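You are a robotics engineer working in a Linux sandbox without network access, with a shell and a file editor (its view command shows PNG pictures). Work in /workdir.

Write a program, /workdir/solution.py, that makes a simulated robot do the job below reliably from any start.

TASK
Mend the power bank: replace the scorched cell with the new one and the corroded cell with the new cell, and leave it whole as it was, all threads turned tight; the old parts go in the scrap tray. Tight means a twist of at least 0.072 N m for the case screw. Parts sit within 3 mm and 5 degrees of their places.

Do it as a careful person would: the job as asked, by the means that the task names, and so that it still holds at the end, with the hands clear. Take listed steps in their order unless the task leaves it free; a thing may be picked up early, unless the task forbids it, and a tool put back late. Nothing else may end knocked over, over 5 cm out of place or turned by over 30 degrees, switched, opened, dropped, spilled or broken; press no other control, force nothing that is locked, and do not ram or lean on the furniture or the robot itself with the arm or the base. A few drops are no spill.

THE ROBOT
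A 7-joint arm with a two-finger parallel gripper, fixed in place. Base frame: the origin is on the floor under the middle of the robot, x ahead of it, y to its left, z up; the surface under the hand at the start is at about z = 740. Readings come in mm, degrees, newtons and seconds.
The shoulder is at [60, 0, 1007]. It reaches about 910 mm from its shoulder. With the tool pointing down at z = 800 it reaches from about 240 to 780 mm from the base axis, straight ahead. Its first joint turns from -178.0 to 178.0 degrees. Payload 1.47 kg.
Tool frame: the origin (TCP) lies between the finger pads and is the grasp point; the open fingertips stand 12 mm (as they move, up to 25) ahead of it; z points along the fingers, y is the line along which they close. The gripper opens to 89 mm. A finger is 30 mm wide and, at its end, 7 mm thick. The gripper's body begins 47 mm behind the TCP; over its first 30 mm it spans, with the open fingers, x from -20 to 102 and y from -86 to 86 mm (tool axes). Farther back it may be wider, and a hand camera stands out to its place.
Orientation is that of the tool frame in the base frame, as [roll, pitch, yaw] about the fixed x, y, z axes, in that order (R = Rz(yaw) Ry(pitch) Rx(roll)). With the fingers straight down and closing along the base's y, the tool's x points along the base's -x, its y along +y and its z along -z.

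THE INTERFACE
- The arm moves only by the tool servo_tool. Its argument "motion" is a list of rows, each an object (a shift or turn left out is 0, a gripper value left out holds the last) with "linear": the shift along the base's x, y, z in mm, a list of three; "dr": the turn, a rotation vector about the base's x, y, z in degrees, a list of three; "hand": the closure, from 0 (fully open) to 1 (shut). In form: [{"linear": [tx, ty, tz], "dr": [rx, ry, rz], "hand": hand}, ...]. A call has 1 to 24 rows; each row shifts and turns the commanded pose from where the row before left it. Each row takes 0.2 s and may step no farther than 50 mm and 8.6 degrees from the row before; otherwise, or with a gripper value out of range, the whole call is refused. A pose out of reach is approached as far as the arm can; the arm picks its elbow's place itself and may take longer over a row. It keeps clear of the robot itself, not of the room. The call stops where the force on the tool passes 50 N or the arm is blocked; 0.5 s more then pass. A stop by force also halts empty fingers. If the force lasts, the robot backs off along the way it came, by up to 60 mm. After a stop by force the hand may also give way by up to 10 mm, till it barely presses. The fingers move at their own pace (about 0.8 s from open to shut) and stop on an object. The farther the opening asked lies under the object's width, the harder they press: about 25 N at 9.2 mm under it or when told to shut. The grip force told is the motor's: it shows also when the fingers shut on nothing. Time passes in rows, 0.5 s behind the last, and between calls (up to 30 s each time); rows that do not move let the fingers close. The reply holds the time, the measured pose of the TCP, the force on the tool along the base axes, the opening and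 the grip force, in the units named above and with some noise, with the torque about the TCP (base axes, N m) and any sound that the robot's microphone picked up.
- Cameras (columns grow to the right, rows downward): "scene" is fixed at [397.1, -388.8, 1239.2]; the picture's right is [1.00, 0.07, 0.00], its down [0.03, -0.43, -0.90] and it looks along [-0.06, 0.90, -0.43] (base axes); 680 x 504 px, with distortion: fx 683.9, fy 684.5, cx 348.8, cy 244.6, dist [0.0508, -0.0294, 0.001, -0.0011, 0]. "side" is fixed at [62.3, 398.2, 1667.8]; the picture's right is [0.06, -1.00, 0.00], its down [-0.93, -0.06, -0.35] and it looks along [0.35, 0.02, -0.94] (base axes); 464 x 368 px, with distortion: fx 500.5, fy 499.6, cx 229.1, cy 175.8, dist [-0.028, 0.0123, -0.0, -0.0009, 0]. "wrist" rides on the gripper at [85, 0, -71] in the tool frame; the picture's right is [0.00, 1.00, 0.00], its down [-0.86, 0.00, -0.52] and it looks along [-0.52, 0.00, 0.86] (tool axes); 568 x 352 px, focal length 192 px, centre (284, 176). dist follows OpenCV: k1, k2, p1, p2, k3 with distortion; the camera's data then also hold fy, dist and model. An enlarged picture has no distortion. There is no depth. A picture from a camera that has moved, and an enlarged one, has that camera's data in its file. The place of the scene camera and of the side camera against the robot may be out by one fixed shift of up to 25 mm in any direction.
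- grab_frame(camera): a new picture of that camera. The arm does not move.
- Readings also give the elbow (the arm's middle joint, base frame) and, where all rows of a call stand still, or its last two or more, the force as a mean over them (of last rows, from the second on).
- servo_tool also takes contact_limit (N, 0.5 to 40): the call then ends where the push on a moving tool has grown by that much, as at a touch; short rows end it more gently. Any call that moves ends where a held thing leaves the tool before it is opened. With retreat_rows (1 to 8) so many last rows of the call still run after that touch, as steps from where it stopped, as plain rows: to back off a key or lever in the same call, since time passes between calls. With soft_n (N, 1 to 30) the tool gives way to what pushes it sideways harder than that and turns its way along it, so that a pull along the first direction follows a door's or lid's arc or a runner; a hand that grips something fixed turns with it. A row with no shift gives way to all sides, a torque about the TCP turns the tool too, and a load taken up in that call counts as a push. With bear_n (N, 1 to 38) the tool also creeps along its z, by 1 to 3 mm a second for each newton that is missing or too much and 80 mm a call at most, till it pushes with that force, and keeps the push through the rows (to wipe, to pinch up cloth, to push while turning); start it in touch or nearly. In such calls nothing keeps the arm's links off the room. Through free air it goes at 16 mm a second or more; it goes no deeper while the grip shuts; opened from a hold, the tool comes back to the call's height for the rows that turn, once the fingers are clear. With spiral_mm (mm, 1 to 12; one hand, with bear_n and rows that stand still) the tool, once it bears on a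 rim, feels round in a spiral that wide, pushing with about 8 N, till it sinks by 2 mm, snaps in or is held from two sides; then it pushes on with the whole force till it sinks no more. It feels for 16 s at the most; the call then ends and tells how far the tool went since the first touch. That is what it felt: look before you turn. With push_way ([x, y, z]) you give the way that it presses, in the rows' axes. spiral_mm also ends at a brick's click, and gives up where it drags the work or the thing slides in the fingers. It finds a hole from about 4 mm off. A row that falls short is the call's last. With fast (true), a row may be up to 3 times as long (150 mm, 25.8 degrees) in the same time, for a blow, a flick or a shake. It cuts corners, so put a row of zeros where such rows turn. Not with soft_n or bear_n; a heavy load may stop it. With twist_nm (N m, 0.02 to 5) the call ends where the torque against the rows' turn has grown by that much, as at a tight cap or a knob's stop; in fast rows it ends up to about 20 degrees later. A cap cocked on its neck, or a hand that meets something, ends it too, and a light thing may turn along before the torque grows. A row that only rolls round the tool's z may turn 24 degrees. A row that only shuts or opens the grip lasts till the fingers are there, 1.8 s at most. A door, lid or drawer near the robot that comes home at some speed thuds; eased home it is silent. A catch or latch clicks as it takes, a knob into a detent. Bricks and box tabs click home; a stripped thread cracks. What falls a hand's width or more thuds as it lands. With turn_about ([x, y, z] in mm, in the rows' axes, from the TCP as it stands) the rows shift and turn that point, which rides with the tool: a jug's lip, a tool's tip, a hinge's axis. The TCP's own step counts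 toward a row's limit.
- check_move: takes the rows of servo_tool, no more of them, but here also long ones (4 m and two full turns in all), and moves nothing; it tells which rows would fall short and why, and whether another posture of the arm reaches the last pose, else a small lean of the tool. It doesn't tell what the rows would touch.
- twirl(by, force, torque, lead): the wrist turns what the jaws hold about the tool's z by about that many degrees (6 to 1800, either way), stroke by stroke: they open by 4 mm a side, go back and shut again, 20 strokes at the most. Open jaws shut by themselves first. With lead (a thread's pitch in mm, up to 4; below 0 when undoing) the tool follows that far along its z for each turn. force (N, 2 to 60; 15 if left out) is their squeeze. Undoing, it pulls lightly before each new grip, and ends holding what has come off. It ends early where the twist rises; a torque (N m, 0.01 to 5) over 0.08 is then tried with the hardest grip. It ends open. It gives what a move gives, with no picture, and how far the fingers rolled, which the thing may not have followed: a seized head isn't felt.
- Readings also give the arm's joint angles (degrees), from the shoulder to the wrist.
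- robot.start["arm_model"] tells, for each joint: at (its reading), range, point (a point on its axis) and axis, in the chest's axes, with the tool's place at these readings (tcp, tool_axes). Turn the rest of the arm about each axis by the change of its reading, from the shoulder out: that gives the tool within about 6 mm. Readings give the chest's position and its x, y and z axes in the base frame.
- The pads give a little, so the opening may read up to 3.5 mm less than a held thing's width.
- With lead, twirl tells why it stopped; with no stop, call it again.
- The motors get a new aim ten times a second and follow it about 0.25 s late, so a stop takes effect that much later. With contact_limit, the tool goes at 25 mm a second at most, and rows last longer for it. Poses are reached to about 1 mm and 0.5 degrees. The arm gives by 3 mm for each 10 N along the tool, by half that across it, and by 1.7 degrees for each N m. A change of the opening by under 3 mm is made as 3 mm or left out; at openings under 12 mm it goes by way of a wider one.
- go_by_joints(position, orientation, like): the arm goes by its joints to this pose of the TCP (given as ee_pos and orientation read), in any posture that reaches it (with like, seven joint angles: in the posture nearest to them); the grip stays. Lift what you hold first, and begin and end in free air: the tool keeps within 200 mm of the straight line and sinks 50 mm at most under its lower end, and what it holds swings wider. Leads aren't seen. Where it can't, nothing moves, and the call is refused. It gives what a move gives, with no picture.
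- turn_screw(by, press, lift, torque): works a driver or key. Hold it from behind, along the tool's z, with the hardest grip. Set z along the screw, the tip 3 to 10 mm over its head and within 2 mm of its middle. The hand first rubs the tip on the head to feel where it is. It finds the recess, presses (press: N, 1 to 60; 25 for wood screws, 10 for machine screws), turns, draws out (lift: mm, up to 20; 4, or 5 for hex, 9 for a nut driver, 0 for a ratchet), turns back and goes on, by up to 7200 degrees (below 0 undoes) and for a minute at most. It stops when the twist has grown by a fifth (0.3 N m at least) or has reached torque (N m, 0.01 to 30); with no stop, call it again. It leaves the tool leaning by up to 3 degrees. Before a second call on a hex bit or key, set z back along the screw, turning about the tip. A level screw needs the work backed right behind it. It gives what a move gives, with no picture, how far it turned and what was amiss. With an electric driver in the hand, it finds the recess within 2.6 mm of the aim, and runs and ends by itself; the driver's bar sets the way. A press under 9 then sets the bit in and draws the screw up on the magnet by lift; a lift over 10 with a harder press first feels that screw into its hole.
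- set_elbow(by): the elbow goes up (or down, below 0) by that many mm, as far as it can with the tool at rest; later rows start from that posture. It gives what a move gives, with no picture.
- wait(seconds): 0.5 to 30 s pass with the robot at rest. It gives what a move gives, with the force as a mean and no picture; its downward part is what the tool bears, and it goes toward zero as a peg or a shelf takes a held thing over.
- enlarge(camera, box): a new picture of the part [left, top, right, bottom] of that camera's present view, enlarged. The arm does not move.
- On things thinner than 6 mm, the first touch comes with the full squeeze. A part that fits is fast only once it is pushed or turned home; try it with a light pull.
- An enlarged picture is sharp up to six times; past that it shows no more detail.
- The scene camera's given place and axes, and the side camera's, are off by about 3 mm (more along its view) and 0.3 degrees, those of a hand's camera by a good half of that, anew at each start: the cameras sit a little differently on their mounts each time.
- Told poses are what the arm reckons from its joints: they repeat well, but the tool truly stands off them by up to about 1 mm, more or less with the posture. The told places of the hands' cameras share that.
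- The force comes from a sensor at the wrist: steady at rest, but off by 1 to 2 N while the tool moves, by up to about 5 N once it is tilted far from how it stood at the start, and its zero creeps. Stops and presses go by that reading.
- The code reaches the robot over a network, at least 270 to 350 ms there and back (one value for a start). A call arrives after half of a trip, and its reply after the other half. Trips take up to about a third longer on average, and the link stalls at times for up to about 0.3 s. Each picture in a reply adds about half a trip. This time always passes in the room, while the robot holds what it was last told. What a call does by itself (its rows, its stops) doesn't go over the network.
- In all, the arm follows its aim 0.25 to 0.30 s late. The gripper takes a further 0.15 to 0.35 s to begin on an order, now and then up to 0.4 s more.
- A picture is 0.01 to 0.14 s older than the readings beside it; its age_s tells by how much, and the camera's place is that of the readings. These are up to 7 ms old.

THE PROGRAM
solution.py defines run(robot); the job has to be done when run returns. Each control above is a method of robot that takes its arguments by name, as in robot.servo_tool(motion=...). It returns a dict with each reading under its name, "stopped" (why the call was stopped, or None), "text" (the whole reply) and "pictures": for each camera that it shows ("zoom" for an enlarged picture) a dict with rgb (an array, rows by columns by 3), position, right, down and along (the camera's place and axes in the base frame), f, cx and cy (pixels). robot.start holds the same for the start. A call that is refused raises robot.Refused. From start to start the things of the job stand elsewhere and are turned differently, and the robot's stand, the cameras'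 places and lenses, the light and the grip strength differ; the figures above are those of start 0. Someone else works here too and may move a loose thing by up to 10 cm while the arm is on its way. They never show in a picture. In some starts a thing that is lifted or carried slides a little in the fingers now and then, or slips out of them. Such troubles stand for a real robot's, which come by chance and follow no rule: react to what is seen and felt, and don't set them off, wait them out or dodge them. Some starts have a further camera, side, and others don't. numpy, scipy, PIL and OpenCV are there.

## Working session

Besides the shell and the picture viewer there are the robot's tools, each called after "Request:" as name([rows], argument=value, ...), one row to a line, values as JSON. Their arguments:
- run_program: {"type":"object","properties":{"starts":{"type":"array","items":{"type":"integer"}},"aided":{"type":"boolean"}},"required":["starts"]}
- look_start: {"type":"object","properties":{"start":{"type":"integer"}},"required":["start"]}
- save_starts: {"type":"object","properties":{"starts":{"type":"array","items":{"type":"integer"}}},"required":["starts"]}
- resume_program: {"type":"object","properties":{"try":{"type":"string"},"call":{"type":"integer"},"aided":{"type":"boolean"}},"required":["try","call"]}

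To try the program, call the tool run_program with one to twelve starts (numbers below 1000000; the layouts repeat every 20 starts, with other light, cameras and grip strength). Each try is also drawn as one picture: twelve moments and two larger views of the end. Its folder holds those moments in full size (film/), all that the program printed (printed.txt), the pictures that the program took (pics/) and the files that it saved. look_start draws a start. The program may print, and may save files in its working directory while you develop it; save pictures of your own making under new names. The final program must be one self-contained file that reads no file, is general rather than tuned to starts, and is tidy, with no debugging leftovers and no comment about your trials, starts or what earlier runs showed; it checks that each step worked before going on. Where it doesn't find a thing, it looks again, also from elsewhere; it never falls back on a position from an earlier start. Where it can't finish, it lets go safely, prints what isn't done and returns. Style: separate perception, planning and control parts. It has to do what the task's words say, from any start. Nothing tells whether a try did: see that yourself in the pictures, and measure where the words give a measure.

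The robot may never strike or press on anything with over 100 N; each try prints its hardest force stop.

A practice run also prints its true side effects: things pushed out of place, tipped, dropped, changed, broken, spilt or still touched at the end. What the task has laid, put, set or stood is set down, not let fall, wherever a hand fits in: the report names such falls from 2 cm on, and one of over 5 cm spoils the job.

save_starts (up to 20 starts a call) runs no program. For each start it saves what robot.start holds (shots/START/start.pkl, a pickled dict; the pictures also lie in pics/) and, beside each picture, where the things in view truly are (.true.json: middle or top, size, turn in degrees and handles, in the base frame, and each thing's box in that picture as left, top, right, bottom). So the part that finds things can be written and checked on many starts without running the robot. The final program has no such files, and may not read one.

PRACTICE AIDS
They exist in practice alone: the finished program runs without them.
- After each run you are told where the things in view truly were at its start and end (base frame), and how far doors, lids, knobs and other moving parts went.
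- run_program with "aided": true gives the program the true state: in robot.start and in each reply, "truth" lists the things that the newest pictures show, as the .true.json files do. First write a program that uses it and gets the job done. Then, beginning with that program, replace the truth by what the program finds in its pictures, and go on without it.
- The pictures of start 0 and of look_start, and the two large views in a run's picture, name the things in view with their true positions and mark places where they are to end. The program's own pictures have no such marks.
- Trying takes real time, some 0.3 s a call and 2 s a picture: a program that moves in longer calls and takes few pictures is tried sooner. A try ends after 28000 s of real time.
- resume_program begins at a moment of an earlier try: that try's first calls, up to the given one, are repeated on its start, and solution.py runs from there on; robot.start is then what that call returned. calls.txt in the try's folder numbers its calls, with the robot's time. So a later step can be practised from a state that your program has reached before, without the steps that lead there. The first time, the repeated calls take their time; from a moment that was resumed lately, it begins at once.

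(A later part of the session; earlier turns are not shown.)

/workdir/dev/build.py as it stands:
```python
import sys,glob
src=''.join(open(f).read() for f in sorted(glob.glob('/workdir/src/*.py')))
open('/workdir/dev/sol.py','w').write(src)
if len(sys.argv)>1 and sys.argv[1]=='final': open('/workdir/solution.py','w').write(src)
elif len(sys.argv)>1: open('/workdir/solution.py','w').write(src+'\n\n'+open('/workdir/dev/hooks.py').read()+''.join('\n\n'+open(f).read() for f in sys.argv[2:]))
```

View /workdir/runs/055_start130/film.png

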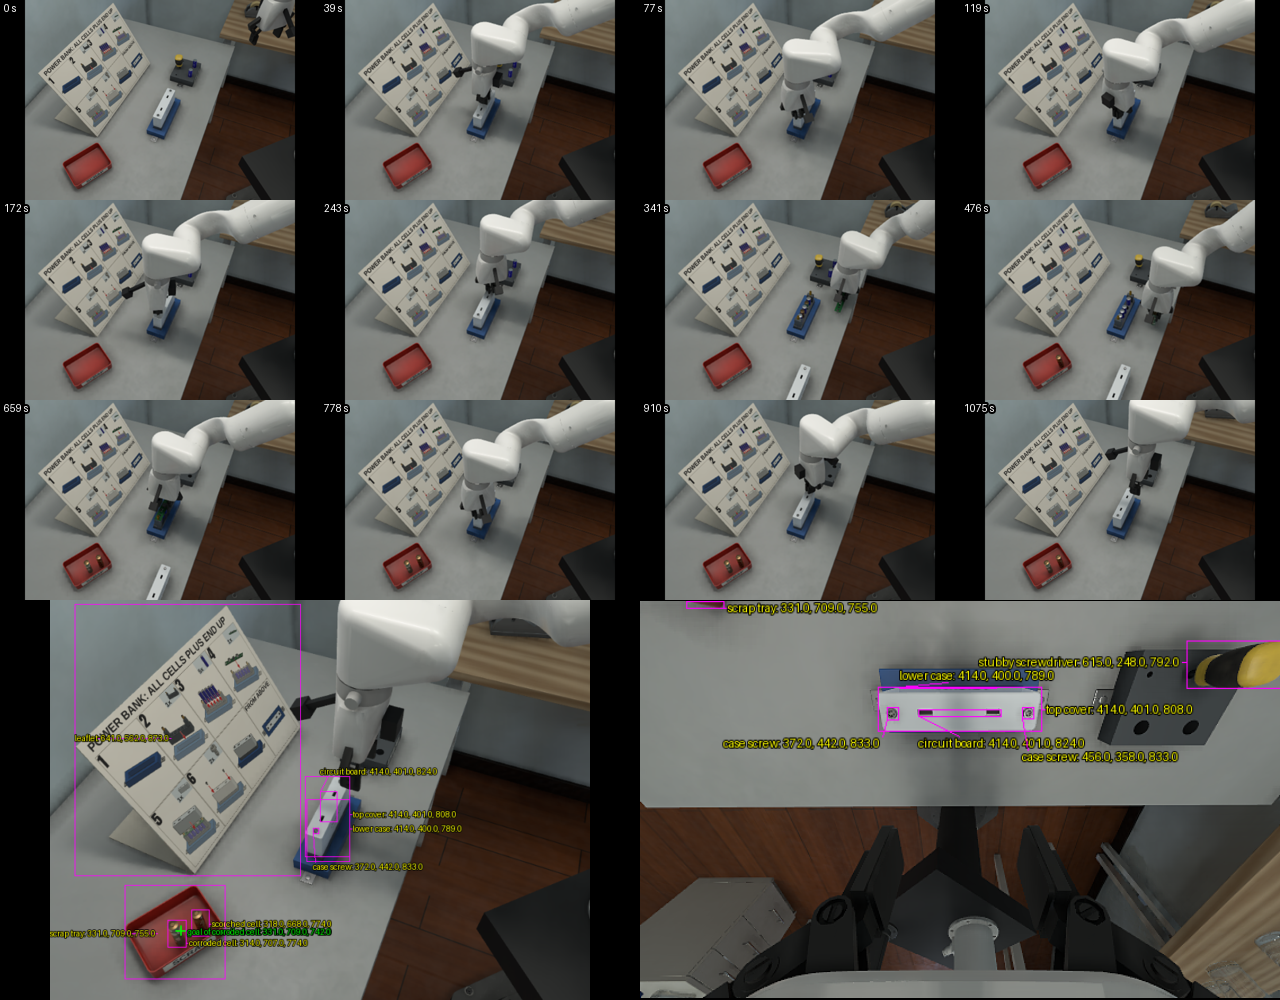

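```bash
cd /workdir; for d in runs/055_*; do echo "$d: $(cat $d/printed.txt | head -5)"; done
```

```text
runs/055_start128: 
runs/055_start129: 
runs/055_start130: 
runs/055_start131: 
runs/055_start136: 
runs/055_start137: 
runs/055_start138: 
runs/055_start139: 
runs/055_start140: 
runs/055_start141: 
runs/055_start142: 
runs/055_start143: 
```

Request:
run_program(starts=[132,133,134,135,144,145,146,147])

```text
start 132: the program ran to its end; ended at 1074 s after 457 calls; force stops 0; side effects: none; picture: runs/056_start132/film.png
truly, at the start (base frame, mm): lower case middle [425.0, -110.0, 789.0], turned -90.0 degrees; circuit board middle [425.0, -110.0, 824.0], turned -90.0 degrees; top cover middle [425.0, -110.0, 808.0], turned -90.0 degrees; cell middle [397.0, -330.0, 776.0], turned -90.0 degrees; cell middle [397.0, -390.0, 776.0], turned -90.0 degrees; case screw middle [425.0, -51.0, 833.0], turned -90.0 degrees; case screw middle [425.0, -170.0, 833.0], turned -90.0 degrees; scrap tray top [500.0, 202.0, 742.0], turned -118.0 degrees; scrap tray middle [500.0, 202.0, 755.0], turned -118.0 degrees
truly, at the end (base frame, mm): lower case middle [425.0, -110.0, 789.0], turned -90.0 degrees; circuit board middle [425.0, -110.0, 824.0], turned -90.0 degrees; top cover middle [426.0, -111.0, 808.0], turned -90.0 degrees; cell middle [426.0, -90.0, 782.0], turned -90.0 degrees; cell middle [425.0, -132.0, 782.0], turned -90.0 degrees; case screw middle [425.0, -51.0, 833.0], turned 113.0 degrees; case screw middle [425.0, -170.0, 833.0], turned 125.0 degrees; scorched cell middle [511.0, 223.0, 774.0], turned -90.0 degrees; corroded cell middle [491.0, 184.0, 774.0], turned -99.0 degrees; scrap tray top [500.0, 202.0, 742.0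], turned -118.0 degrees; stubby screwdriver middle [456.0, -360.0, 792.0], turned 5.0 degrees; leaflet middle [732.0, -102.0, 873.0], turned -86.0 degrees; scrap tray middle [500.0, 202.0, 755.0], turned -118.0 degrees
The corroded cell: it slipped out of the fingers.

start 133: the program ran to its end; ended at 1102 s after 450 calls; force stops 0; side effects: none; picture: runs/056_start133/film.png
truly, at the start (base frame, mm): lower case middle [414.0, 258.0, 789.0], turned -45.0 degrees; circuit board middle [414.0, 258.0, 824.0], turned -45.0 degrees; top cover middle [414.0, 258.0, 808.0], turned -45.0 degrees; cell middle [549.0, 83.0, 776.0], turned -45.0 degrees; cell middle [592.0, 40.0, 776.0], turned -45.0 degrees; case screw middle [372.0, 300.0, 833.0], turned -45.0 degrees; scrap tray top [167.0, 468.0, 742.0], turned -71.0 degrees; scrap tray middle [167.0, 468.0, 755.0], turned -71.0 degrees; leaflet middle [564.0, 481.0, 873.0], turned -32.0 degrees
truly, at the end (base frame, mm): lower case middle [414.0, 258.0, 789.0], turned -45.0 degrees; circuit board middle [414.0, 258.0, 824.0], turned -45.0 degrees; top cover middle [415.0, 258.0, 808.0], turned -45.0 degrees; cell middle [399.0, 273.0, 782.0], turned -45.0 degrees; cell middle [429.0, 243.0, 782.0], turned -45.0 degrees; case screw middle [372.0, 300.0, 833.0], turned 166.0 degrees; case screw middle [456.0, 216.0, 833.0], turned 166.0 degrees; scorched cell middle [158.0, 491.0, 774.0], turned -45.0 degrees; corroded cell middle [173.0, 449.0, 774.0], turned -45.0 degrees; scrap tray top [167.0, 468.0, 742.0], turned -71.0 degrees; stubby screwdriver middle [613.0, 109.0, 791.0], turned -39.0 degrees; leaflet middle [564.0, 481.0, 873.0], turned -32.0 degrees; scrap tray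 middle [167.0, 468.0, 755.0], turned -71.0 degrees

start 134: the program ran to its end; ended at 992 s after 423 calls; force stops 0; side effects: none; picture: runs/056_start134/film.png
truly, at the start (base frame, mm): lower case middle [425.0, -160.0, 789.0], turned -90.0 degrees; circuit board middle [425.0, -160.0, 824.0], turned -90.0 degrees; top cover middle [425.0, -160.0, 808.0], turned -90.0 degrees; cell middle [397.0, -380.0, 776.0], turned -90.0 degrees; cell middle [397.0, -440.0, 776.0], turned -90.0 degrees; case screw middle [425.0, -101.0, 833.0], turned -90.0 degrees; case screw middle [425.0, -220.0, 833.0], turned -90.0 degrees; scrap tray top [352.0, 66.0, 742.0], turned -107.0 degrees; stubby screwdriver middle [460.0, -407.0, 792.0], turned -48.0 degrees
truly, at the end (base frame, mm): lower case middle [425.0, -160.0, 789.0], turned -90.0 degrees; circuit board middle [426.0, -160.0, 824.0], turned -90.0 degrees; top cover middle [426.0, -161.0, 808.0], turned -90.0 degrees; cell middle [425.0, -140.0, 782.0], turned -90.0 degrees; cell middle [426.0, -182.0, 782.0], turned -90.0 degrees; case screw middle [425.0, -101.0, 833.0], turned 127.0 degrees; case screw middle [425.0, -220.0, 833.0], turned 126.0 degrees; scorched cell middle [361.0, 88.0, 774.0], turned -90.0 degrees; corroded cell middle [349.0, 46.0, 774.0], turned -90.0 degrees; scrap tray top [352.0, 66.0, 742.0], turned -107.0 degrees; stubby screwdriver middle [455.0, -406.0, 792.0], turned -31.0 degrees; scrap tray middle [352.0, 66.0, 755.0], turned -107.0 degrees; leaflet middle [637.0, -282.0, 873.0], turned -86.0 degrees

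start 135: the program ran to its end; ended at 975 s after 431 calls; force stops 0; side effects: none; picture: runs/056_start135/film.png
truly, at the start (base frame, mm): lower case middle [425.0, -10.0, 789.0], turned -90.0 degrees; circuit board middle [425.0, -10.0, 824.0], turned -90.0 degrees; top cover middle [425.0, -10.0, 808.0], turned -90.0 degrees; cell middle [397.0, -230.0, 776.0], turned -90.0 degrees; cell middle [397.0, -290.0, 776.0], turned -90.0 degrees; case screw middle [425.0, 49.0, 833.0], turned -90.0 degrees; case screw middle [425.0, -70.0, 833.0], turned -90.0 degrees; scrap tray top [530.0, 194.0, 742.0], turned -99.0 degrees; stubby screwdriver middle [460.0, -257.0, 792.0], turned -48.0 degrees; leaflet middle [727.0, 40.0, 873.0], turned -89.0 degrees; scrap tray middle [530.0, 194.0, 755.0], turned -99.0 degrees
truly, at the end (base frame, mm): lower case middle [425.0, -10.0, 789.0], turned -90.0 degrees; circuit board middle [425.0, -10.0, 824.0], turned -90.0 degrees; top cover middle [425.0, -9.0, 808.0], turned -90.0 degrees; cell middle [425.0, 11.0, 782.0], turned -90.0 degrees; cell middle [425.0, -31.0, 782.0], turned -90.0 degrees; case screw middle [425.0, 50.0, 833.0], turned 121.0 degrees; case screw middle [425.0, -69.0, 833.0], turned 127.0 degrees; scorched cell middle [534.0, 217.0, 774.0], turned -90.0 degrees; corroded cell middle [526.0, 173.0, 774.0], turned -90.0 degrees; scrap tray top [530.0, 194.0, 742.0], turned -99.0 degrees; stubby screwdriver middle [460.0, -259.0, 792.0], turned -18.0 degrees; scrap tray middle [530.0, 194.0, 755.0], turned -99.0 degrees; leaflet middle [727.0, 40.0, 873.0], turned -89.0 degrees

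start 144: the program ran to its end; ended at 995 s after 424 calls; force stops 0; side effects: none; picture: runs/056_start144/film.png
truly, at the start (base frame, mm): lower case middle [520.0, 293.0, 789.0], turned -45.0 degrees; circuit board middle [520.0, 293.0, 824.0], turned -45.0 degrees; top cover middle [520.0, 293.0, 808.0], turned -45.0 degrees; cell middle [656.0, 118.0, 776.0], turned -45.0 degrees; cell middle [698.0, 76.0, 776.0], turned -45.0 degrees; case screw middle [478.0, 335.0, 833.0], turned -45.0 degrees; case screw middle [562.0, 251.0, 833.0], turned -45.0 degrees; scrap tray top [272.0, 503.0, 742.0], turned -16.0 degrees
truly, at the end (base frame, mm): lower case middle [520.0, 294.0, 789.0], turned -45.0 degrees; circuit board middle [520.0, 293.0, 824.0], turned -45.0 degrees; top cover middle [520.0, 294.0, 808.0], turned -45.0 degrees; cell middle [505.0, 308.0, 782.0], turned -45.0 degrees; cell middle [535.0, 279.0, 782.0], turned -45.0 degrees; case screw middle [478.0, 336.0, 833.0], turned 169.0 degrees; case screw middle [562.0, 252.0, 833.0], turned 165.0 degrees; scorched cell middle [248.0, 510.0, 774.0], turned -45.0 degrees; corroded cell middle [290.0, 499.0, 774.0], turned -45.0 degrees; scrap tray top [272.0, 503.0, 742.0], turned -16.0 degrees; stubby screwdriver middle [720.0, 142.0, 792.0], turned 33.0 degrees; leaflet middle [711.0, 459.0, 873.0], turned -54.0 degrees; scrap tray middle [272.0, 503.0, 755.0], turned -16.0 degrees

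start 145: the program ran to its end; ended at 1056 s after 435 calls; force stops 0; side effects: none; picture: runs/056_start145/film.png
truly, at the start (base frame, mm): lower case middle [449.0, 223.0, 789.0], turned -45.0 degrees; circuit board middle [449.0, 223.0, 824.0], turned -45.0 degrees; top cover middle [449.0, 223.0, 808.0], turned -45.0 degrees; cell middle [585.0, 47.0, 776.0], turned -45.0 degrees; cell middle [627.0, 5.0, 776.0], turned -45.0 degrees; case screw middle [407.0, 265.0, 833.0], turned -45.0 degrees; case screw middle [491.0, 181.0, 833.0], turned -45.0 degrees; scrap tray top [277.0, 476.0, 742.0], turned -65.0 degrees; scrap tray middle [277.0, 476.0, 755.0], turned -65.0 degrees
truly, at the end (base frame, mm): lower case middle [450.0, 223.0, 789.0], turned -45.0 degrees; circuit board middle [449.0, 223.0, 824.0], turned -45.0 degrees; top cover middle [450.0, 222.0, 808.0], turned -45.0 degrees; cell middle [434.0, 238.0, 782.0], turned -45.0 degrees; cell middle [465.0, 208.0, 782.0], turned -45.0 degrees; case screw middle [408.0, 265.0, 833.0], turned 167.0 degrees; case screw middle [492.0, 180.0, 833.0], turned 165.0 degrees; scorched cell middle [265.0, 494.0, 774.0], turned -45.0 degrees; corroded cell middle [285.0, 455.0, 774.0], turned -45.0 degrees; scrap tray top [277.0, 477.0, 742.0], turned -65.0 degrees; stubby screwdriver middle [649.0, 73.0, 792.0], turned -33.0 degrees; scrap tray middle [277.0, 477.0, 755.0], turned -65.0 degrees; leaflet middle [666.0, 481.0, 873.0], turned -38.0 degrees

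start 146: the program ran to its end; ended at 986 s after 422 calls; force stops 0; side effects: none; picture: runs/056_start146/film.png
truly, at the start (base frame, mm): lower case middle [484.0, 258.0, 789.0], turned -45.0 degrees; circuit board middle [484.0, 258.0, 824.0], turned -45.0 degrees; top cover middle [484.0, 258.0, 808.0], turned -45.0 degrees; cell middle [620.0, 83.0, 776.0], turned -45.0 degrees; cell middle [663.0, 40.0, 776.0], turned -45.0 degrees; case screw middle [442.0, 300.0, 833.0], turned -45.0 degrees; case screw middle [526.0, 216.0, 833.0], turned -45.0 degrees; scrap tray top [297.0, 389.0, 742.0], turned -63.0 degrees; scrap tray middle [297.0, 389.0, 755.0], turned -63.0 degrees
truly, at the end (base frame, mm): lower case middle [485.0, 258.0, 789.0], turned -45.0 degrees; circuit board middle [485.0, 258.0, 824.0], turned -45.0 degrees; top cover middle [485.0, 258.0, 808.0], turned -45.0 degrees; cell middle [470.0, 273.0, 782.0], turned -45.0 degrees; cell middle [500.0, 243.0, 782.0], turned -46.0 degrees; case screw middle [443.0, 300.0, 833.0], turned 166.0 degrees; case screw middle [527.0, 216.0, 833.0], turned 169.0 degrees; scorched cell middle [289.0, 409.0, 774.0], turned -45.0 degrees; corroded cell middle [310.0, 369.0, 774.0], turned -45.0 degrees; scrap tray top [297.0, 389.0, 742.0], turned -63.0 degrees; stubby screwdriver middle [682.0, 101.0, 792.0], turned 55.0 degrees; scrap tray middle [297.0, 389.0, 755.0], turned -63.0 degrees; leaflet middle [700.0, 422.0, 873.0], turned -33.0 degrees

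start 147: the program ran to its end; ended at 1049 s after 433 calls; force stops 0; side effects: none; picture: runs/056_start147/film.png
truly, at the start (base frame, mm): lower case middle [449.0, 223.0, 789.0], turned -45.0 degrees; circuit board middle [449.0, 223.0, 824.0], turned -45.0 degrees; top cover middle [449.0, 223.0, 808.0], turned -45.0 degrees; cell middle [585.0, 47.0, 776.0], turned -45.0 degrees; cell middle [627.0, 5.0, 776.0], turned -45.0 degrees; case screw middle [407.0, 265.0, 833.0], turned -45.0 degrees; case screw middle [491.0, 181.0, 833.0], turned -45.0 degrees; scrap tray top [284.0, 467.0, 742.0], turned -81.0 degrees; leaflet middle [589.0, 504.0, 873.0], turned -39.0 degrees; scrap tray middle [284.0, 467.0, 755.0], turned -81.0 degrees; stubby screwdriver middle [648.0, 72.0, 792.0], turned -3.0 degrees
truly, at the end (base frame, mm): lower case middle [449.0, 223.0, 789.0], turned -45.0 degrees; circuit board middle [449.0, 223.0, 824.0], turned -45.0 degrees; top cover middle [449.0, 224.0, 808.0], turned -45.0 degrees; cell middle [434.0, 238.0, 782.0], turned -45.0 degrees; cell middle [464.0, 208.0, 782.0], turned -45.0 degrees; case screw middle [407.0, 265.0, 833.0], turned 159.0 degrees; case screw middle [491.0, 181.0, 833.0], turned 157.0 degrees; scorched cell middle [282.0, 488.0, 774.0], turned -45.0 degrees; corroded cell middle [289.0, 444.0, 774.0], turned -45.0 degrees; scrap tray top [284.0, 467.0, 742.0], turned -81.0 degrees; stubby screwdriver middle [650.0, 70.0, 792.0], turned 42.0 degrees; scrap tray middle [284.0, 467.0, 755.0], turned -81.0 degrees; leaflet middle [589.0, 504.0, 873.0], turned -39.0 degrees
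```

```bash
cd /workdir && cp solution.py tmp/final_056.py && python3 dev/build.py dev
```

```text
(no output)
```

Request:
run_program(starts=[148,149,150,151,152,153,154,155,156,157,158,159])

```text
start 148: the program ran to its end; ended at 998 s after 436 calls; force stops 0; side effects: none; picture: runs/057_start148/film.png
truly, at the start (base frame, mm): lower case middle [520.0, 223.0, 789.0], turned -45.0 degrees; circuit board middle [520.0, 223.0, 824.0], turned -45.0 degrees; top cover middle [520.0, 223.0, 808.0], turned -45.0 degrees; cell middle [655.0, 47.0, 776.0], turned -45.0 degrees; cell middle [698.0, 5.0, 776.0], turned -45.0 degrees; case screw middle [478.0, 265.0, 833.0], turned -45.0 degrees; case screw middle [562.0, 181.0, 833.0], turned -45.0 degrees; scrap tray top [358.0, 298.0, 742.0], turned -69.0 degrees; scrap tray middle [358.0, 298.0, 755.0], turned -69.0 degrees
truly, at the end (base frame, mm): lower case middle [520.0, 223.0, 789.0], turned -45.0 degrees; circuit board middle [520.0, 223.0, 824.0], turned -45.0 degrees; top cover middle [520.0, 223.0, 808.0], turned -45.0 degrees; cell middle [505.0, 237.0, 782.0], turned -45.0 degrees; cell middle [535.0, 207.0, 782.0], turned -45.0 degrees; case screw middle [478.0, 265.0, 833.0], turned 177.0 degrees; case screw middle [562.0, 181.0, 833.0], turned 165.0 degrees; scorched cell middle [350.0, 320.0, 774.0], turned -45.0 degrees; corroded cell middle [367.0, 278.0, 774.0], turned -45.0 degrees; scrap tray top [358.0, 298.0, 742.0], turned -69.0 degrees; scrap tray middle [358.0, 298.0, 755.0], turned -69.0 degrees; stubby screwdriver middle [720.0, 71.0, 792.0], turned 44.0 degrees; leaflet middle [789.0, 385.0, 873.0], turned -41.0 degrees

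start 149: the program ran to its end; ended at 996 s after 430 calls; force stops 0; side effects: none; picture: runs/057_start149/film.png
truly, at the start (base frame, mm): lower case middle [378.0, 293.0, 789.0], turned -45.0 degrees; circuit board middle [378.0, 293.0, 824.0], turned -45.0 degrees; top cover middle [378.0, 293.0, 808.0], turned -45.0 degrees; cell middle [514.0, 118.0, 776.0], turned -45.0 degrees; cell middle [557.0, 76.0, 776.0], turned -45.0 degrees; case screw middle [336.0, 335.0, 833.0], turned -45.0 degrees; case screw middle [420.0, 251.0, 833.0], turned -45.0 degrees; scrap tray top [171.0, 437.0, 742.0], turned -54.0 degrees; stubby screwdriver middle [578.0, 143.0, 792.0], turned -3.0 degrees
truly, at the end (base frame, mm): lower case middle [379.0, 293.0, 789.0], turned -45.0 degrees; circuit board middle [379.0, 293.0, 824.0], turned -45.0 degrees; top cover middle [379.0, 294.0, 808.0], turned -45.0 degrees; cell middle [364.0, 308.0, 782.0], turned -45.0 degrees; cell middle [394.0, 278.0, 782.0], turned -45.0 degrees; case screw middle [337.0, 335.0, 833.0], turned 171.0 degrees; case screw middle [421.0, 251.0, 833.0], turned 170.0 degrees; scorched cell middle [159.0, 455.0, 774.0], turned -45.0 degrees; corroded cell middle [185.0, 420.0, 774.0], turned -45.0 degrees; scrap tray top [172.0, 438.0, 742.0], turned -54.0 degrees; stubby screwdriver middle [579.0, 142.0, 792.0], turned -1.0 degrees; scrap tray middle [172.0, 438.0, 755.0], turned -54.0 degrees; leaflet middle [575.0, 559.0, 873.0], turned -61.0 degrees

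start 150: the program ran to its end; ended at 1111 s after 461 calls; force stops 0; side effects: none; picture: runs/057_start150/film.png
truly, at the start (base frame, mm): lower case middle [414.0, 399.0, 789.0], turned -45.0 degrees; circuit board middle [414.0, 399.0, 824.0], turned -45.0 degrees; top cover middle [414.0, 399.0, 808.0], turned -45.0 degrees; cell middle [549.0, 224.0, 776.0], turned -45.0 degrees; cell middle [592.0, 182.0, 776.0], turned -45.0 degrees; case screw middle [372.0, 442.0, 833.0], turned -45.0 degrees; case screw middle [456.0, 357.0, 833.0], turned -45.0 degrees; scrap tray top [331.0, 709.0, 742.0], turned -76.0 degrees
truly, at the end (base frame, mm): lower case middle [414.0, 400.0, 789.0], turned -45.0 degrees; circuit board middle [414.0, 400.0, 824.0], turned -45.0 degrees; top cover middle [414.0, 400.0, 808.0], turned -45.0 degrees; cell middle [399.0, 415.0, 782.0], turned -45.0 degrees; cell middle [429.0, 384.0, 782.0], turned -45.0 degrees; case screw middle [372.0, 442.0, 833.0], turned 163.0 degrees; case screw middle [456.0, 357.0, 833.0], turned 166.0 degrees; scrap tray top [331.0, 709.0, 742.0], turned -76.0 degrees; stubby screwdriver middle [613.0, 250.0, 791.0], turned -37.0 degrees; leaflet middle [641.0, 562.0, 873.0], turned -48.0 degrees; scrap tray middle [331.0, 709.0, 755.0], turned -76.0 degrees

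start 151: the program ran to its end; ended at 967 s after 420 calls; force stops 0; side effects: none; picture: runs/057_start151/film.png
truly, at the start (base frame, mm): lower case middle [378.0, 293.0, 789.0], turned -45.0 degrees; circuit board middle [378.0, 293.0, 824.0], turned -45.0 degrees; top cover middle [378.0, 293.0, 808.0], turned -45.0 degrees; cell middle [514.0, 118.0, 776.0], turned -45.0 degrees; cell middle [557.0, 76.0, 776.0], turned -45.0 degrees; case screw middle [336.0, 335.0, 833.0], turned -45.0 degrees; case screw middle [420.0, 251.0, 833.0], turned -45.0 degrees; scrap tray top [282.0, 452.0, 742.0], turned -11.0 degrees; scrap tray middle [282.0, 452.0, 755.0], turned -11.0 degrees
truly, at the end (base frame, mm): lower case middle [379.0, 293.0, 789.0], turned -45.0 degrees; circuit board middle [379.0, 294.0, 824.0], turned -45.0 degrees; top cover middle [380.0, 293.0, 808.0], turned -45.0 degrees; cell middle [364.0, 309.0, 782.0], turned -45.0 degrees; cell middle [394.0, 278.0, 782.0], turned -45.0 degrees; case screw middle [337.0, 335.0, 833.0], turned 168.0 degrees; case screw middle [421.0, 251.0, 833.0], turned 164.0 degrees; scorched cell middle [261.0, 455.0, 774.0], turned -45.0 degrees; corroded cell middle [303.0, 446.0, 774.0], turned -45.0 degrees; scrap tray top [282.0, 452.0, 742.0], turned -11.0 degrees; scrap tray middle [282.0, 452.0, 755.0], turned -11.0 degrees; stubby screwdriver middle [579.0, 141.0, 792.0], turned 52.0 degrees; leaflet middle [590.0, 459.0, 873.0], turned -37.0 degrees

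start 152: the program ran to its end; ended at 1022 s after 431 calls; force stops 0; side effects: none; picture: runs/057_start152/film.png
truly, at the start (base frame, mm): lower case middle [425.0, -110.0, 789.0], turned -90.0 degrees; circuit board middle [425.0, -110.0, 824.0], turned -90.0 degrees; top cover middle [425.0, -110.0, 808.0], turned -90.0 degrees; cell middle [397.0, -330.0, 776.0], turned -90.0 degrees; cell middle [397.0, -390.0, 776.0], turned -90.0 degrees; case screw middle [425.0, -51.0, 833.0], turned -90.0 degrees; case screw middle [425.0, -170.0, 833.0], turned -90.0 degrees; scrap tray top [500.0, 202.0, 742.0], turned -118.0 degrees; leaflet middle [732.0, -102.0, 873.0], turned -86.0 degrees; stubby screwdriver middle [460.0, -357.0, 792.0], turned -48.0 degrees; scrap tray middle [500.0, 202.0, 755.0], turned -118.0 degrees
truly, at the end (base frame, mm): lower case middle [425.0, -110.0, 789.0], turned -90.0 degrees; circuit board middle [426.0, -110.0, 824.0], turned -90.0 degrees; top cover middle [426.0, -109.0, 808.0], turned -90.0 degrees; cell middle [425.0, -89.0, 782.0], turned -90.0 degrees; cell middle [425.0, -131.0, 782.0], turned -91.0 degrees; case screw middle [425.0, -51.0, 833.0], turned 119.0 degrees; case screw middle [425.0, -170.0, 833.0], turned 119.0 degrees; scorched cell middle [510.0, 226.0, 774.0], turned -90.0 degrees; corroded cell middle [490.0, 187.0, 774.0], turned -90.0 degrees; scrap tray top [500.0, 203.0, 742.0], turned -118.0 degrees; stubby screwdriver middle [460.0, -360.0, 792.0], turned -51.0 degrees; leaflet middle [732.0, -102.0, 873.0], turned -86.0 degrees; scrap tray middle [500.0, 203.0, 755.0], turned -118.0 degrees

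start 153: the program ran to its end; ended at 1071 s after 454 calls; force stops 0; side effects: none; picture: runs/057_start153/film.png
truly, at the start (base frame, mm): lower case middle [414.0, 258.0, 789.0], turned -45.0 degrees; circuit board middle [414.0, 258.0, 824.0], turned -45.0 degrees; top cover middle [414.0, 258.0, 808.0], turned -45.0 degrees; cell middle [549.0, 83.0, 776.0], turned -45.0 degrees; cell middle [592.0, 40.0, 776.0], turned -45.0 degrees; case screw middle [372.0, 300.0, 833.0], turned -45.0 degrees; case screw middle [456.0, 216.0, 833.0], turned -45.0 degrees; scrap tray top [167.0, 468.0, 742.0], turned -71.0 degrees; stubby screwdriver middle [613.0, 108.0, 792.0], turned -3.0 degrees
truly, at the end (base frame, mm): lower case middle [414.0, 258.0, 789.0], turned -45.0 degrees; circuit board middle [414.0, 258.0, 824.0], turned -45.0 degrees; top cover middle [414.0, 258.0, 808.0], turned -45.0 degrees; cell middle [399.0, 273.0, 782.0], turned -45.0 degrees; cell middle [429.0, 243.0, 782.0], turned -45.0 degrees; case screw middle [372.0, 300.0, 833.0], turned 162.0 degrees; case screw middle [456.0, 216.0, 833.0], turned 168.0 degrees; scorched cell middle [161.0, 493.0, 774.0], turned -45.0 degrees; corroded cell middle [175.0, 451.0, 774.0], turned -45.0 degrees; scrap tray top [167.0, 468.0, 742.0], turned -71.0 degrees; stubby screwdriver middle [615.0, 107.0, 792.0], turned 8.0 degrees; leaflet middle [563.0, 481.0, 873.0], turned -32.0 degrees; scrap tray middle [167.0, 468.0, 755.0], turned -71.0 degrees
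#243 The board: it is not where it was.

start 154: the program ran to its end; ended at 955 s after 420 calls; force stops 0; side effects: none; picture: runs/057_start154/film.png
truly, at the start (base frame, mm): lower case middle [425.0, -160.0, 789.0], turned -90.0 degrees; circuit board middle [425.0, -160.0, 824.0], turned -90.0 degrees; top cover middle [425.0, -160.0, 808.0], turned -90.0 degrees; cell middle [397.0, -380.0, 776.0], turned -90.0 degrees; cell middle [397.0, -440.0, 776.0], turned -90.0 degrees; case screw middle [425.0, -101.0, 833.0], turned -90.0 degrees; case screw middle [425.0, -220.0, 833.0], turned -90.0 degrees; scrap tray top [352.0, 66.0, 742.0], turned -107.0 degrees; scrap tray middle [352.0, 66.0, 755.0], turned -107.0 degrees; leaflet middle [637.0, -282.0, 873.0], turned -86.0 degrees
truly, at the end (base frame, mm): lower case middle [425.0, -160.0, 789.0], turned -90.0 degrees; circuit board middle [425.0, -160.0, 824.0], turned -90.0 degrees; top cover middle [425.0, -161.0, 808.0], turned -90.0 degrees; cell middle [426.0, -139.0, 782.0], turned -90.0 degrees; cell middle [425.0, -181.0, 782.0], turned -90.0 degrees; case screw middle [425.0, -101.0, 833.0], turned 121.0 degrees; case screw middle [425.0, -220.0, 833.0], turned 124.0 degrees; scorched cell middle [357.0, 88.0, 774.0], turned -90.0 degrees; corroded cell middle [344.0, 46.0, 774.0], turned -90.0 degrees; scrap tray top [352.0, 66.0, 742.0], turned -107.0 degrees; stubby screwdriver middle [455.0, -410.0, 792.0], turned 8.0 degrees; scrap tray middle [352.0, 66.0, 755.0], turned -107.0 degrees; leaflet middle [637.0, -282.0, 873.0], turned -86.0 degrees

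start 155: the program ran to its end; ended at 1000 s after 438 calls; force stops 0; side effects: none; picture: runs/057_start155/film.png
truly, at the start (base frame, mm): lower case middle [425.0, -10.0, 789.0], turned -90.0 degrees; circuit board middle [425.0, -10.0, 824.0], turned -90.0 degrees; top cover middle [425.0, -10.0, 808.0], turned -90.0 degrees; cell middle [397.0, -230.0, 776.0], turned -90.0 degrees; cell middle [397.0, -290.0, 776.0], turned -90.0 degrees; case screw middle [425.0, 49.0, 833.0], turned -90.0 degrees; case screw middle [425.0, -70.0, 833.0], turned -90.0 degrees; scrap tray top [530.0, 194.0, 742.0], turned -99.0 degrees; stubby screwdriver middle [460.0, -257.0, 792.0], turned -48.0 degrees; leaflet middle [727.0, 40.0, 873.0], turned -89.0 degrees
truly, at the end (base frame, mm): lower case middle [425.0, -10.0, 789.0], turned -90.0 degrees; circuit board middle [425.0, -10.0, 824.0], turned -90.0 degrees; top cover middle [426.0, -11.0, 808.0], turned -90.0 degrees; cell middle [425.0, 11.0, 782.0], turned -90.0 degrees; cell middle [425.0, -32.0, 782.0], turned -90.0 degrees; case screw middle [425.0, 49.0, 833.0], turned 127.0 degrees; case screw middle [425.0, -70.0, 833.0], turned 106.0 degrees; scorched cell middle [535.0, 219.0, 774.0], turned -90.0 degrees; corroded cell middle [527.0, 176.0, 774.0], turned -91.0 degrees; scrap tray top [530.0, 194.0, 742.0], turned -99.0 degrees; stubby screwdriver middle [460.0, -259.0, 792.0], turned -50.0 degrees; scrap tray middle [530.0, 194.0, 755.0], turned -99.0 degrees; leaflet middle [727.0, 40.0, 873.0], turned -89.0 degrees

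start 156: the program ran to its end; ended at 1020 s after 425 calls; force stops 0; side effects: none; picture: runs/057_start156/film.png
truly, at the start (base frame, mm): lower case middle [484.0, 258.0, 789.0], turned -45.0 degrees; circuit board middle [484.0, 258.0, 824.0], turned -45.0 degrees; top cover middle [484.0, 258.0, 808.0], turned -45.0 degrees; cell middle [620.0, 83.0, 776.0], turned -45.0 degrees; cell middle [663.0, 40.0, 776.0], turned -45.0 degrees; case screw middle [442.0, 300.0, 833.0], turned -45.0 degrees; case screw middle [526.0, 216.0, 833.0], turned -45.0 degrees; scrap tray top [302.0, 343.0, 742.0], turned -51.0 degrees; scrap tray middle [302.0, 343.0, 755.0], turned -51.0 degrees
truly, at the end (base frame, mm): lower case middle [485.0, 258.0, 789.0], turned -45.0 degrees; circuit board middle [485.0, 258.0, 824.0], turned -45.0 degrees; top cover middle [486.0, 258.0, 808.0], turned -45.0 degrees; cell middle [470.0, 273.0, 782.0], turned -55.0 degrees; cell middle [499.0, 243.0, 782.0], turned -45.0 degrees; case screw middle [443.0, 300.0, 833.0], turned 162.0 degrees; case screw middle [527.0, 216.0, 833.0], turned 164.0 degrees; scorched cell middle [299.0, 346.0, 774.0], turned -45.0 degrees; corroded cell middle [316.0, 325.0, 774.0], turned -45.0 degrees; scrap tray top [302.0, 343.0, 742.0], turned -51.0 degrees; scrap tray middle [302.0, 343.0, 755.0], turned -51.0 degrees; stubby screwdriver middle [685.0, 106.0, 792.0], turned 46.0 degrees; leaflet middle [683.0, 391.0, 873.0], turned -55.0 degrees

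start 157: the program ran to its end; ended at 992 s after 428 calls; force stops 0; side effects: none; picture: runs/057_start157/film.png
truly, at the start (base frame, mm): lower case middle [378.0, 364.0, 789.0], turned -45.0 degrees; circuit board middle [378.0, 364.0, 824.0], turned -45.0 degrees; top cover middle [378.0, 364.0, 808.0], turned -45.0 degrees; cell middle [514.0, 189.0, 776.0], turned -45.0 degrees; cell middle [557.0, 146.0, 776.0], turned -45.0 degrees; case screw middle [336.0, 406.0, 833.0], turned -45.0 degrees; case screw middle [420.0, 322.0, 833.0], turned -45.0 degrees; scrap tray top [204.0, 578.0, 742.0], turned -77.0 degrees; scrap tray middle [204.0, 578.0, 755.0], turned -77.0 degrees; leaflet middle [514.0, 591.0, 873.0], turned -37.0 degrees
truly, at the end (base frame, mm): lower case middle [378.0, 364.0, 789.0], turned -45.0 degrees; circuit board middle [378.0, 365.0, 824.0], turned -45.0 degrees; top cover middle [378.0, 365.0, 808.0], turned -45.0 degrees; cell middle [364.0, 380.0, 782.0], turned -45.0 degrees; cell middle [394.0, 349.0, 782.0], turned -45.0 degrees; case screw middle [336.0, 407.0, 833.0], turned 171.0 degrees; case screw middle [420.0, 322.0, 833.0], turned 168.0 degrees; scorched cell middle [198.0, 599.0, 774.0], turned -45.0 degrees; corroded cell middle [209.0, 555.0, 774.0], turned -45.0 degrees; scrap tray top [204.0, 578.0, 742.0], turned -77.0 degrees; stubby screwdriver middle [579.0, 212.0, 792.0], turned 50.0 degrees; leaflet middle [514.0, 591.0, 873.0], turned -37.0 degrees; scrap tray middle [204.0, 578.0, 755.0], turned -77.0 degrees

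start 158: the program ran to its end; ended at 977 s after 423 calls; force stops 0; side effects: none; picture: runs/057_start158/film.png
truly, at the start (base frame, mm): lower case middle [414.0, 329.0, 789.0], turned -45.0 degrees; circuit board middle [414.0, 329.0, 824.0], turned -45.0 degrees; top cover middle [414.0, 329.0, 808.0], turned -45.0 degrees; cell middle [549.0, 153.0, 776.0], turned -45.0 degrees; cell middle [592.0, 111.0, 776.0], turned -45.0 degrees; case screw middle [372.0, 371.0, 833.0], turned -45.0 degrees; case screw middle [456.0, 287.0, 833.0], turned -45.0 degrees; scrap tray top [303.0, 520.0, 742.0], turned -51.0 degrees; scrap tray middle [303.0, 520.0, 755.0], turned -51.0 degrees; leaflet middle [580.0, 503.0, 873.0], turned -47.0 degrees
truly, at the end (base frame, mm): lower case middle [414.0, 329.0, 789.0], turned -45.0 degrees; circuit board middle [413.0, 329.0, 824.0], turned -45.0 degrees; top cover middle [413.0, 329.0, 808.0], turned -45.0 degrees; cell middle [399.0, 344.0, 782.0], turned -45.0 degrees; cell middle [428.0, 314.0, 782.0], turned -45.0 degrees; case screw middle [372.0, 371.0, 833.0], turned 176.0 degrees; case screw middle [456.0, 287.0, 833.0], turned 160.0 degrees; scorched cell middle [296.0, 529.0, 774.0], turned -55.0 degrees; corroded cell middle [316.0, 504.0, 774.0], turned -45.0 degrees; scrap tray top [303.0, 521.0, 742.0], turned -51.0 degrees; stubby screwdriver middle [611.0, 172.0, 792.0], turned 53.0 degrees; leaflet middle [580.0, 503.0, 873.0], turned -47.0 degrees; scrap tray middle [303.0, 521.0, 755.0], turned -51.0 degrees

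start 159: the program ran to its end; ended at 946 s after 411 calls; force stops 0; side effects: none; picture: runs/057_start159/film.png
truly, at the start (base frame, mm): lower case middle [414.0, 258.0, 789.0], turned -45.0 degrees; circuit board middle [414.0, 258.0, 824.0], turned -45.0 degrees; top cover middle [414.0, 258.0, 808.0], turned -45.0 degrees; cell middle [549.0, 83.0, 776.0], turned -45.0 degrees; cell middle [592.0, 40.0, 776.0], turned -45.0 degrees; case screw middle [372.0, 300.0, 833.0], turned -45.0 degrees; case screw middle [456.0, 216.0, 833.0], turned -45.0 degrees; scrap tray top [249.0, 417.0, 742.0], turned -65.0 degrees; scrap tray middle [249.0, 417.0, 755.0], turned -65.0 degrees
truly, at the end (base frame, mm): lower case middle [414.0, 258.0, 789.0], turned -45.0 degrees; circuit board middle [414.0, 258.0, 824.0], turned -45.0 degrees; top cover middle [414.0, 258.0, 808.0], turned -45.0 degrees; cell middle [399.0, 274.0, 782.0], turned -45.0 degrees; cell middle [428.0, 244.0, 782.0], turned -45.0 degrees; case screw middle [372.0, 300.0, 833.0], turned 166.0 degrees; case screw middle [456.0, 216.0, 833.0], turned 165.0 degrees; scorched cell middle [241.0, 434.0, 774.0], turned -45.0 degrees; corroded cell middle [260.0, 394.0, 774.0], turned -45.0 degrees; scrap tray top [249.0, 417.0, 742.0], turned -65.0 degrees; stubby screwdriver middle [614.0, 105.0, 792.0], turned 47.0 degrees; scrap tray middle [249.0, 417.0, 755.0], turned -65.0 degrees; leaflet middle [649.0, 459.0, 873.0], turned -64.0 degrees
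```

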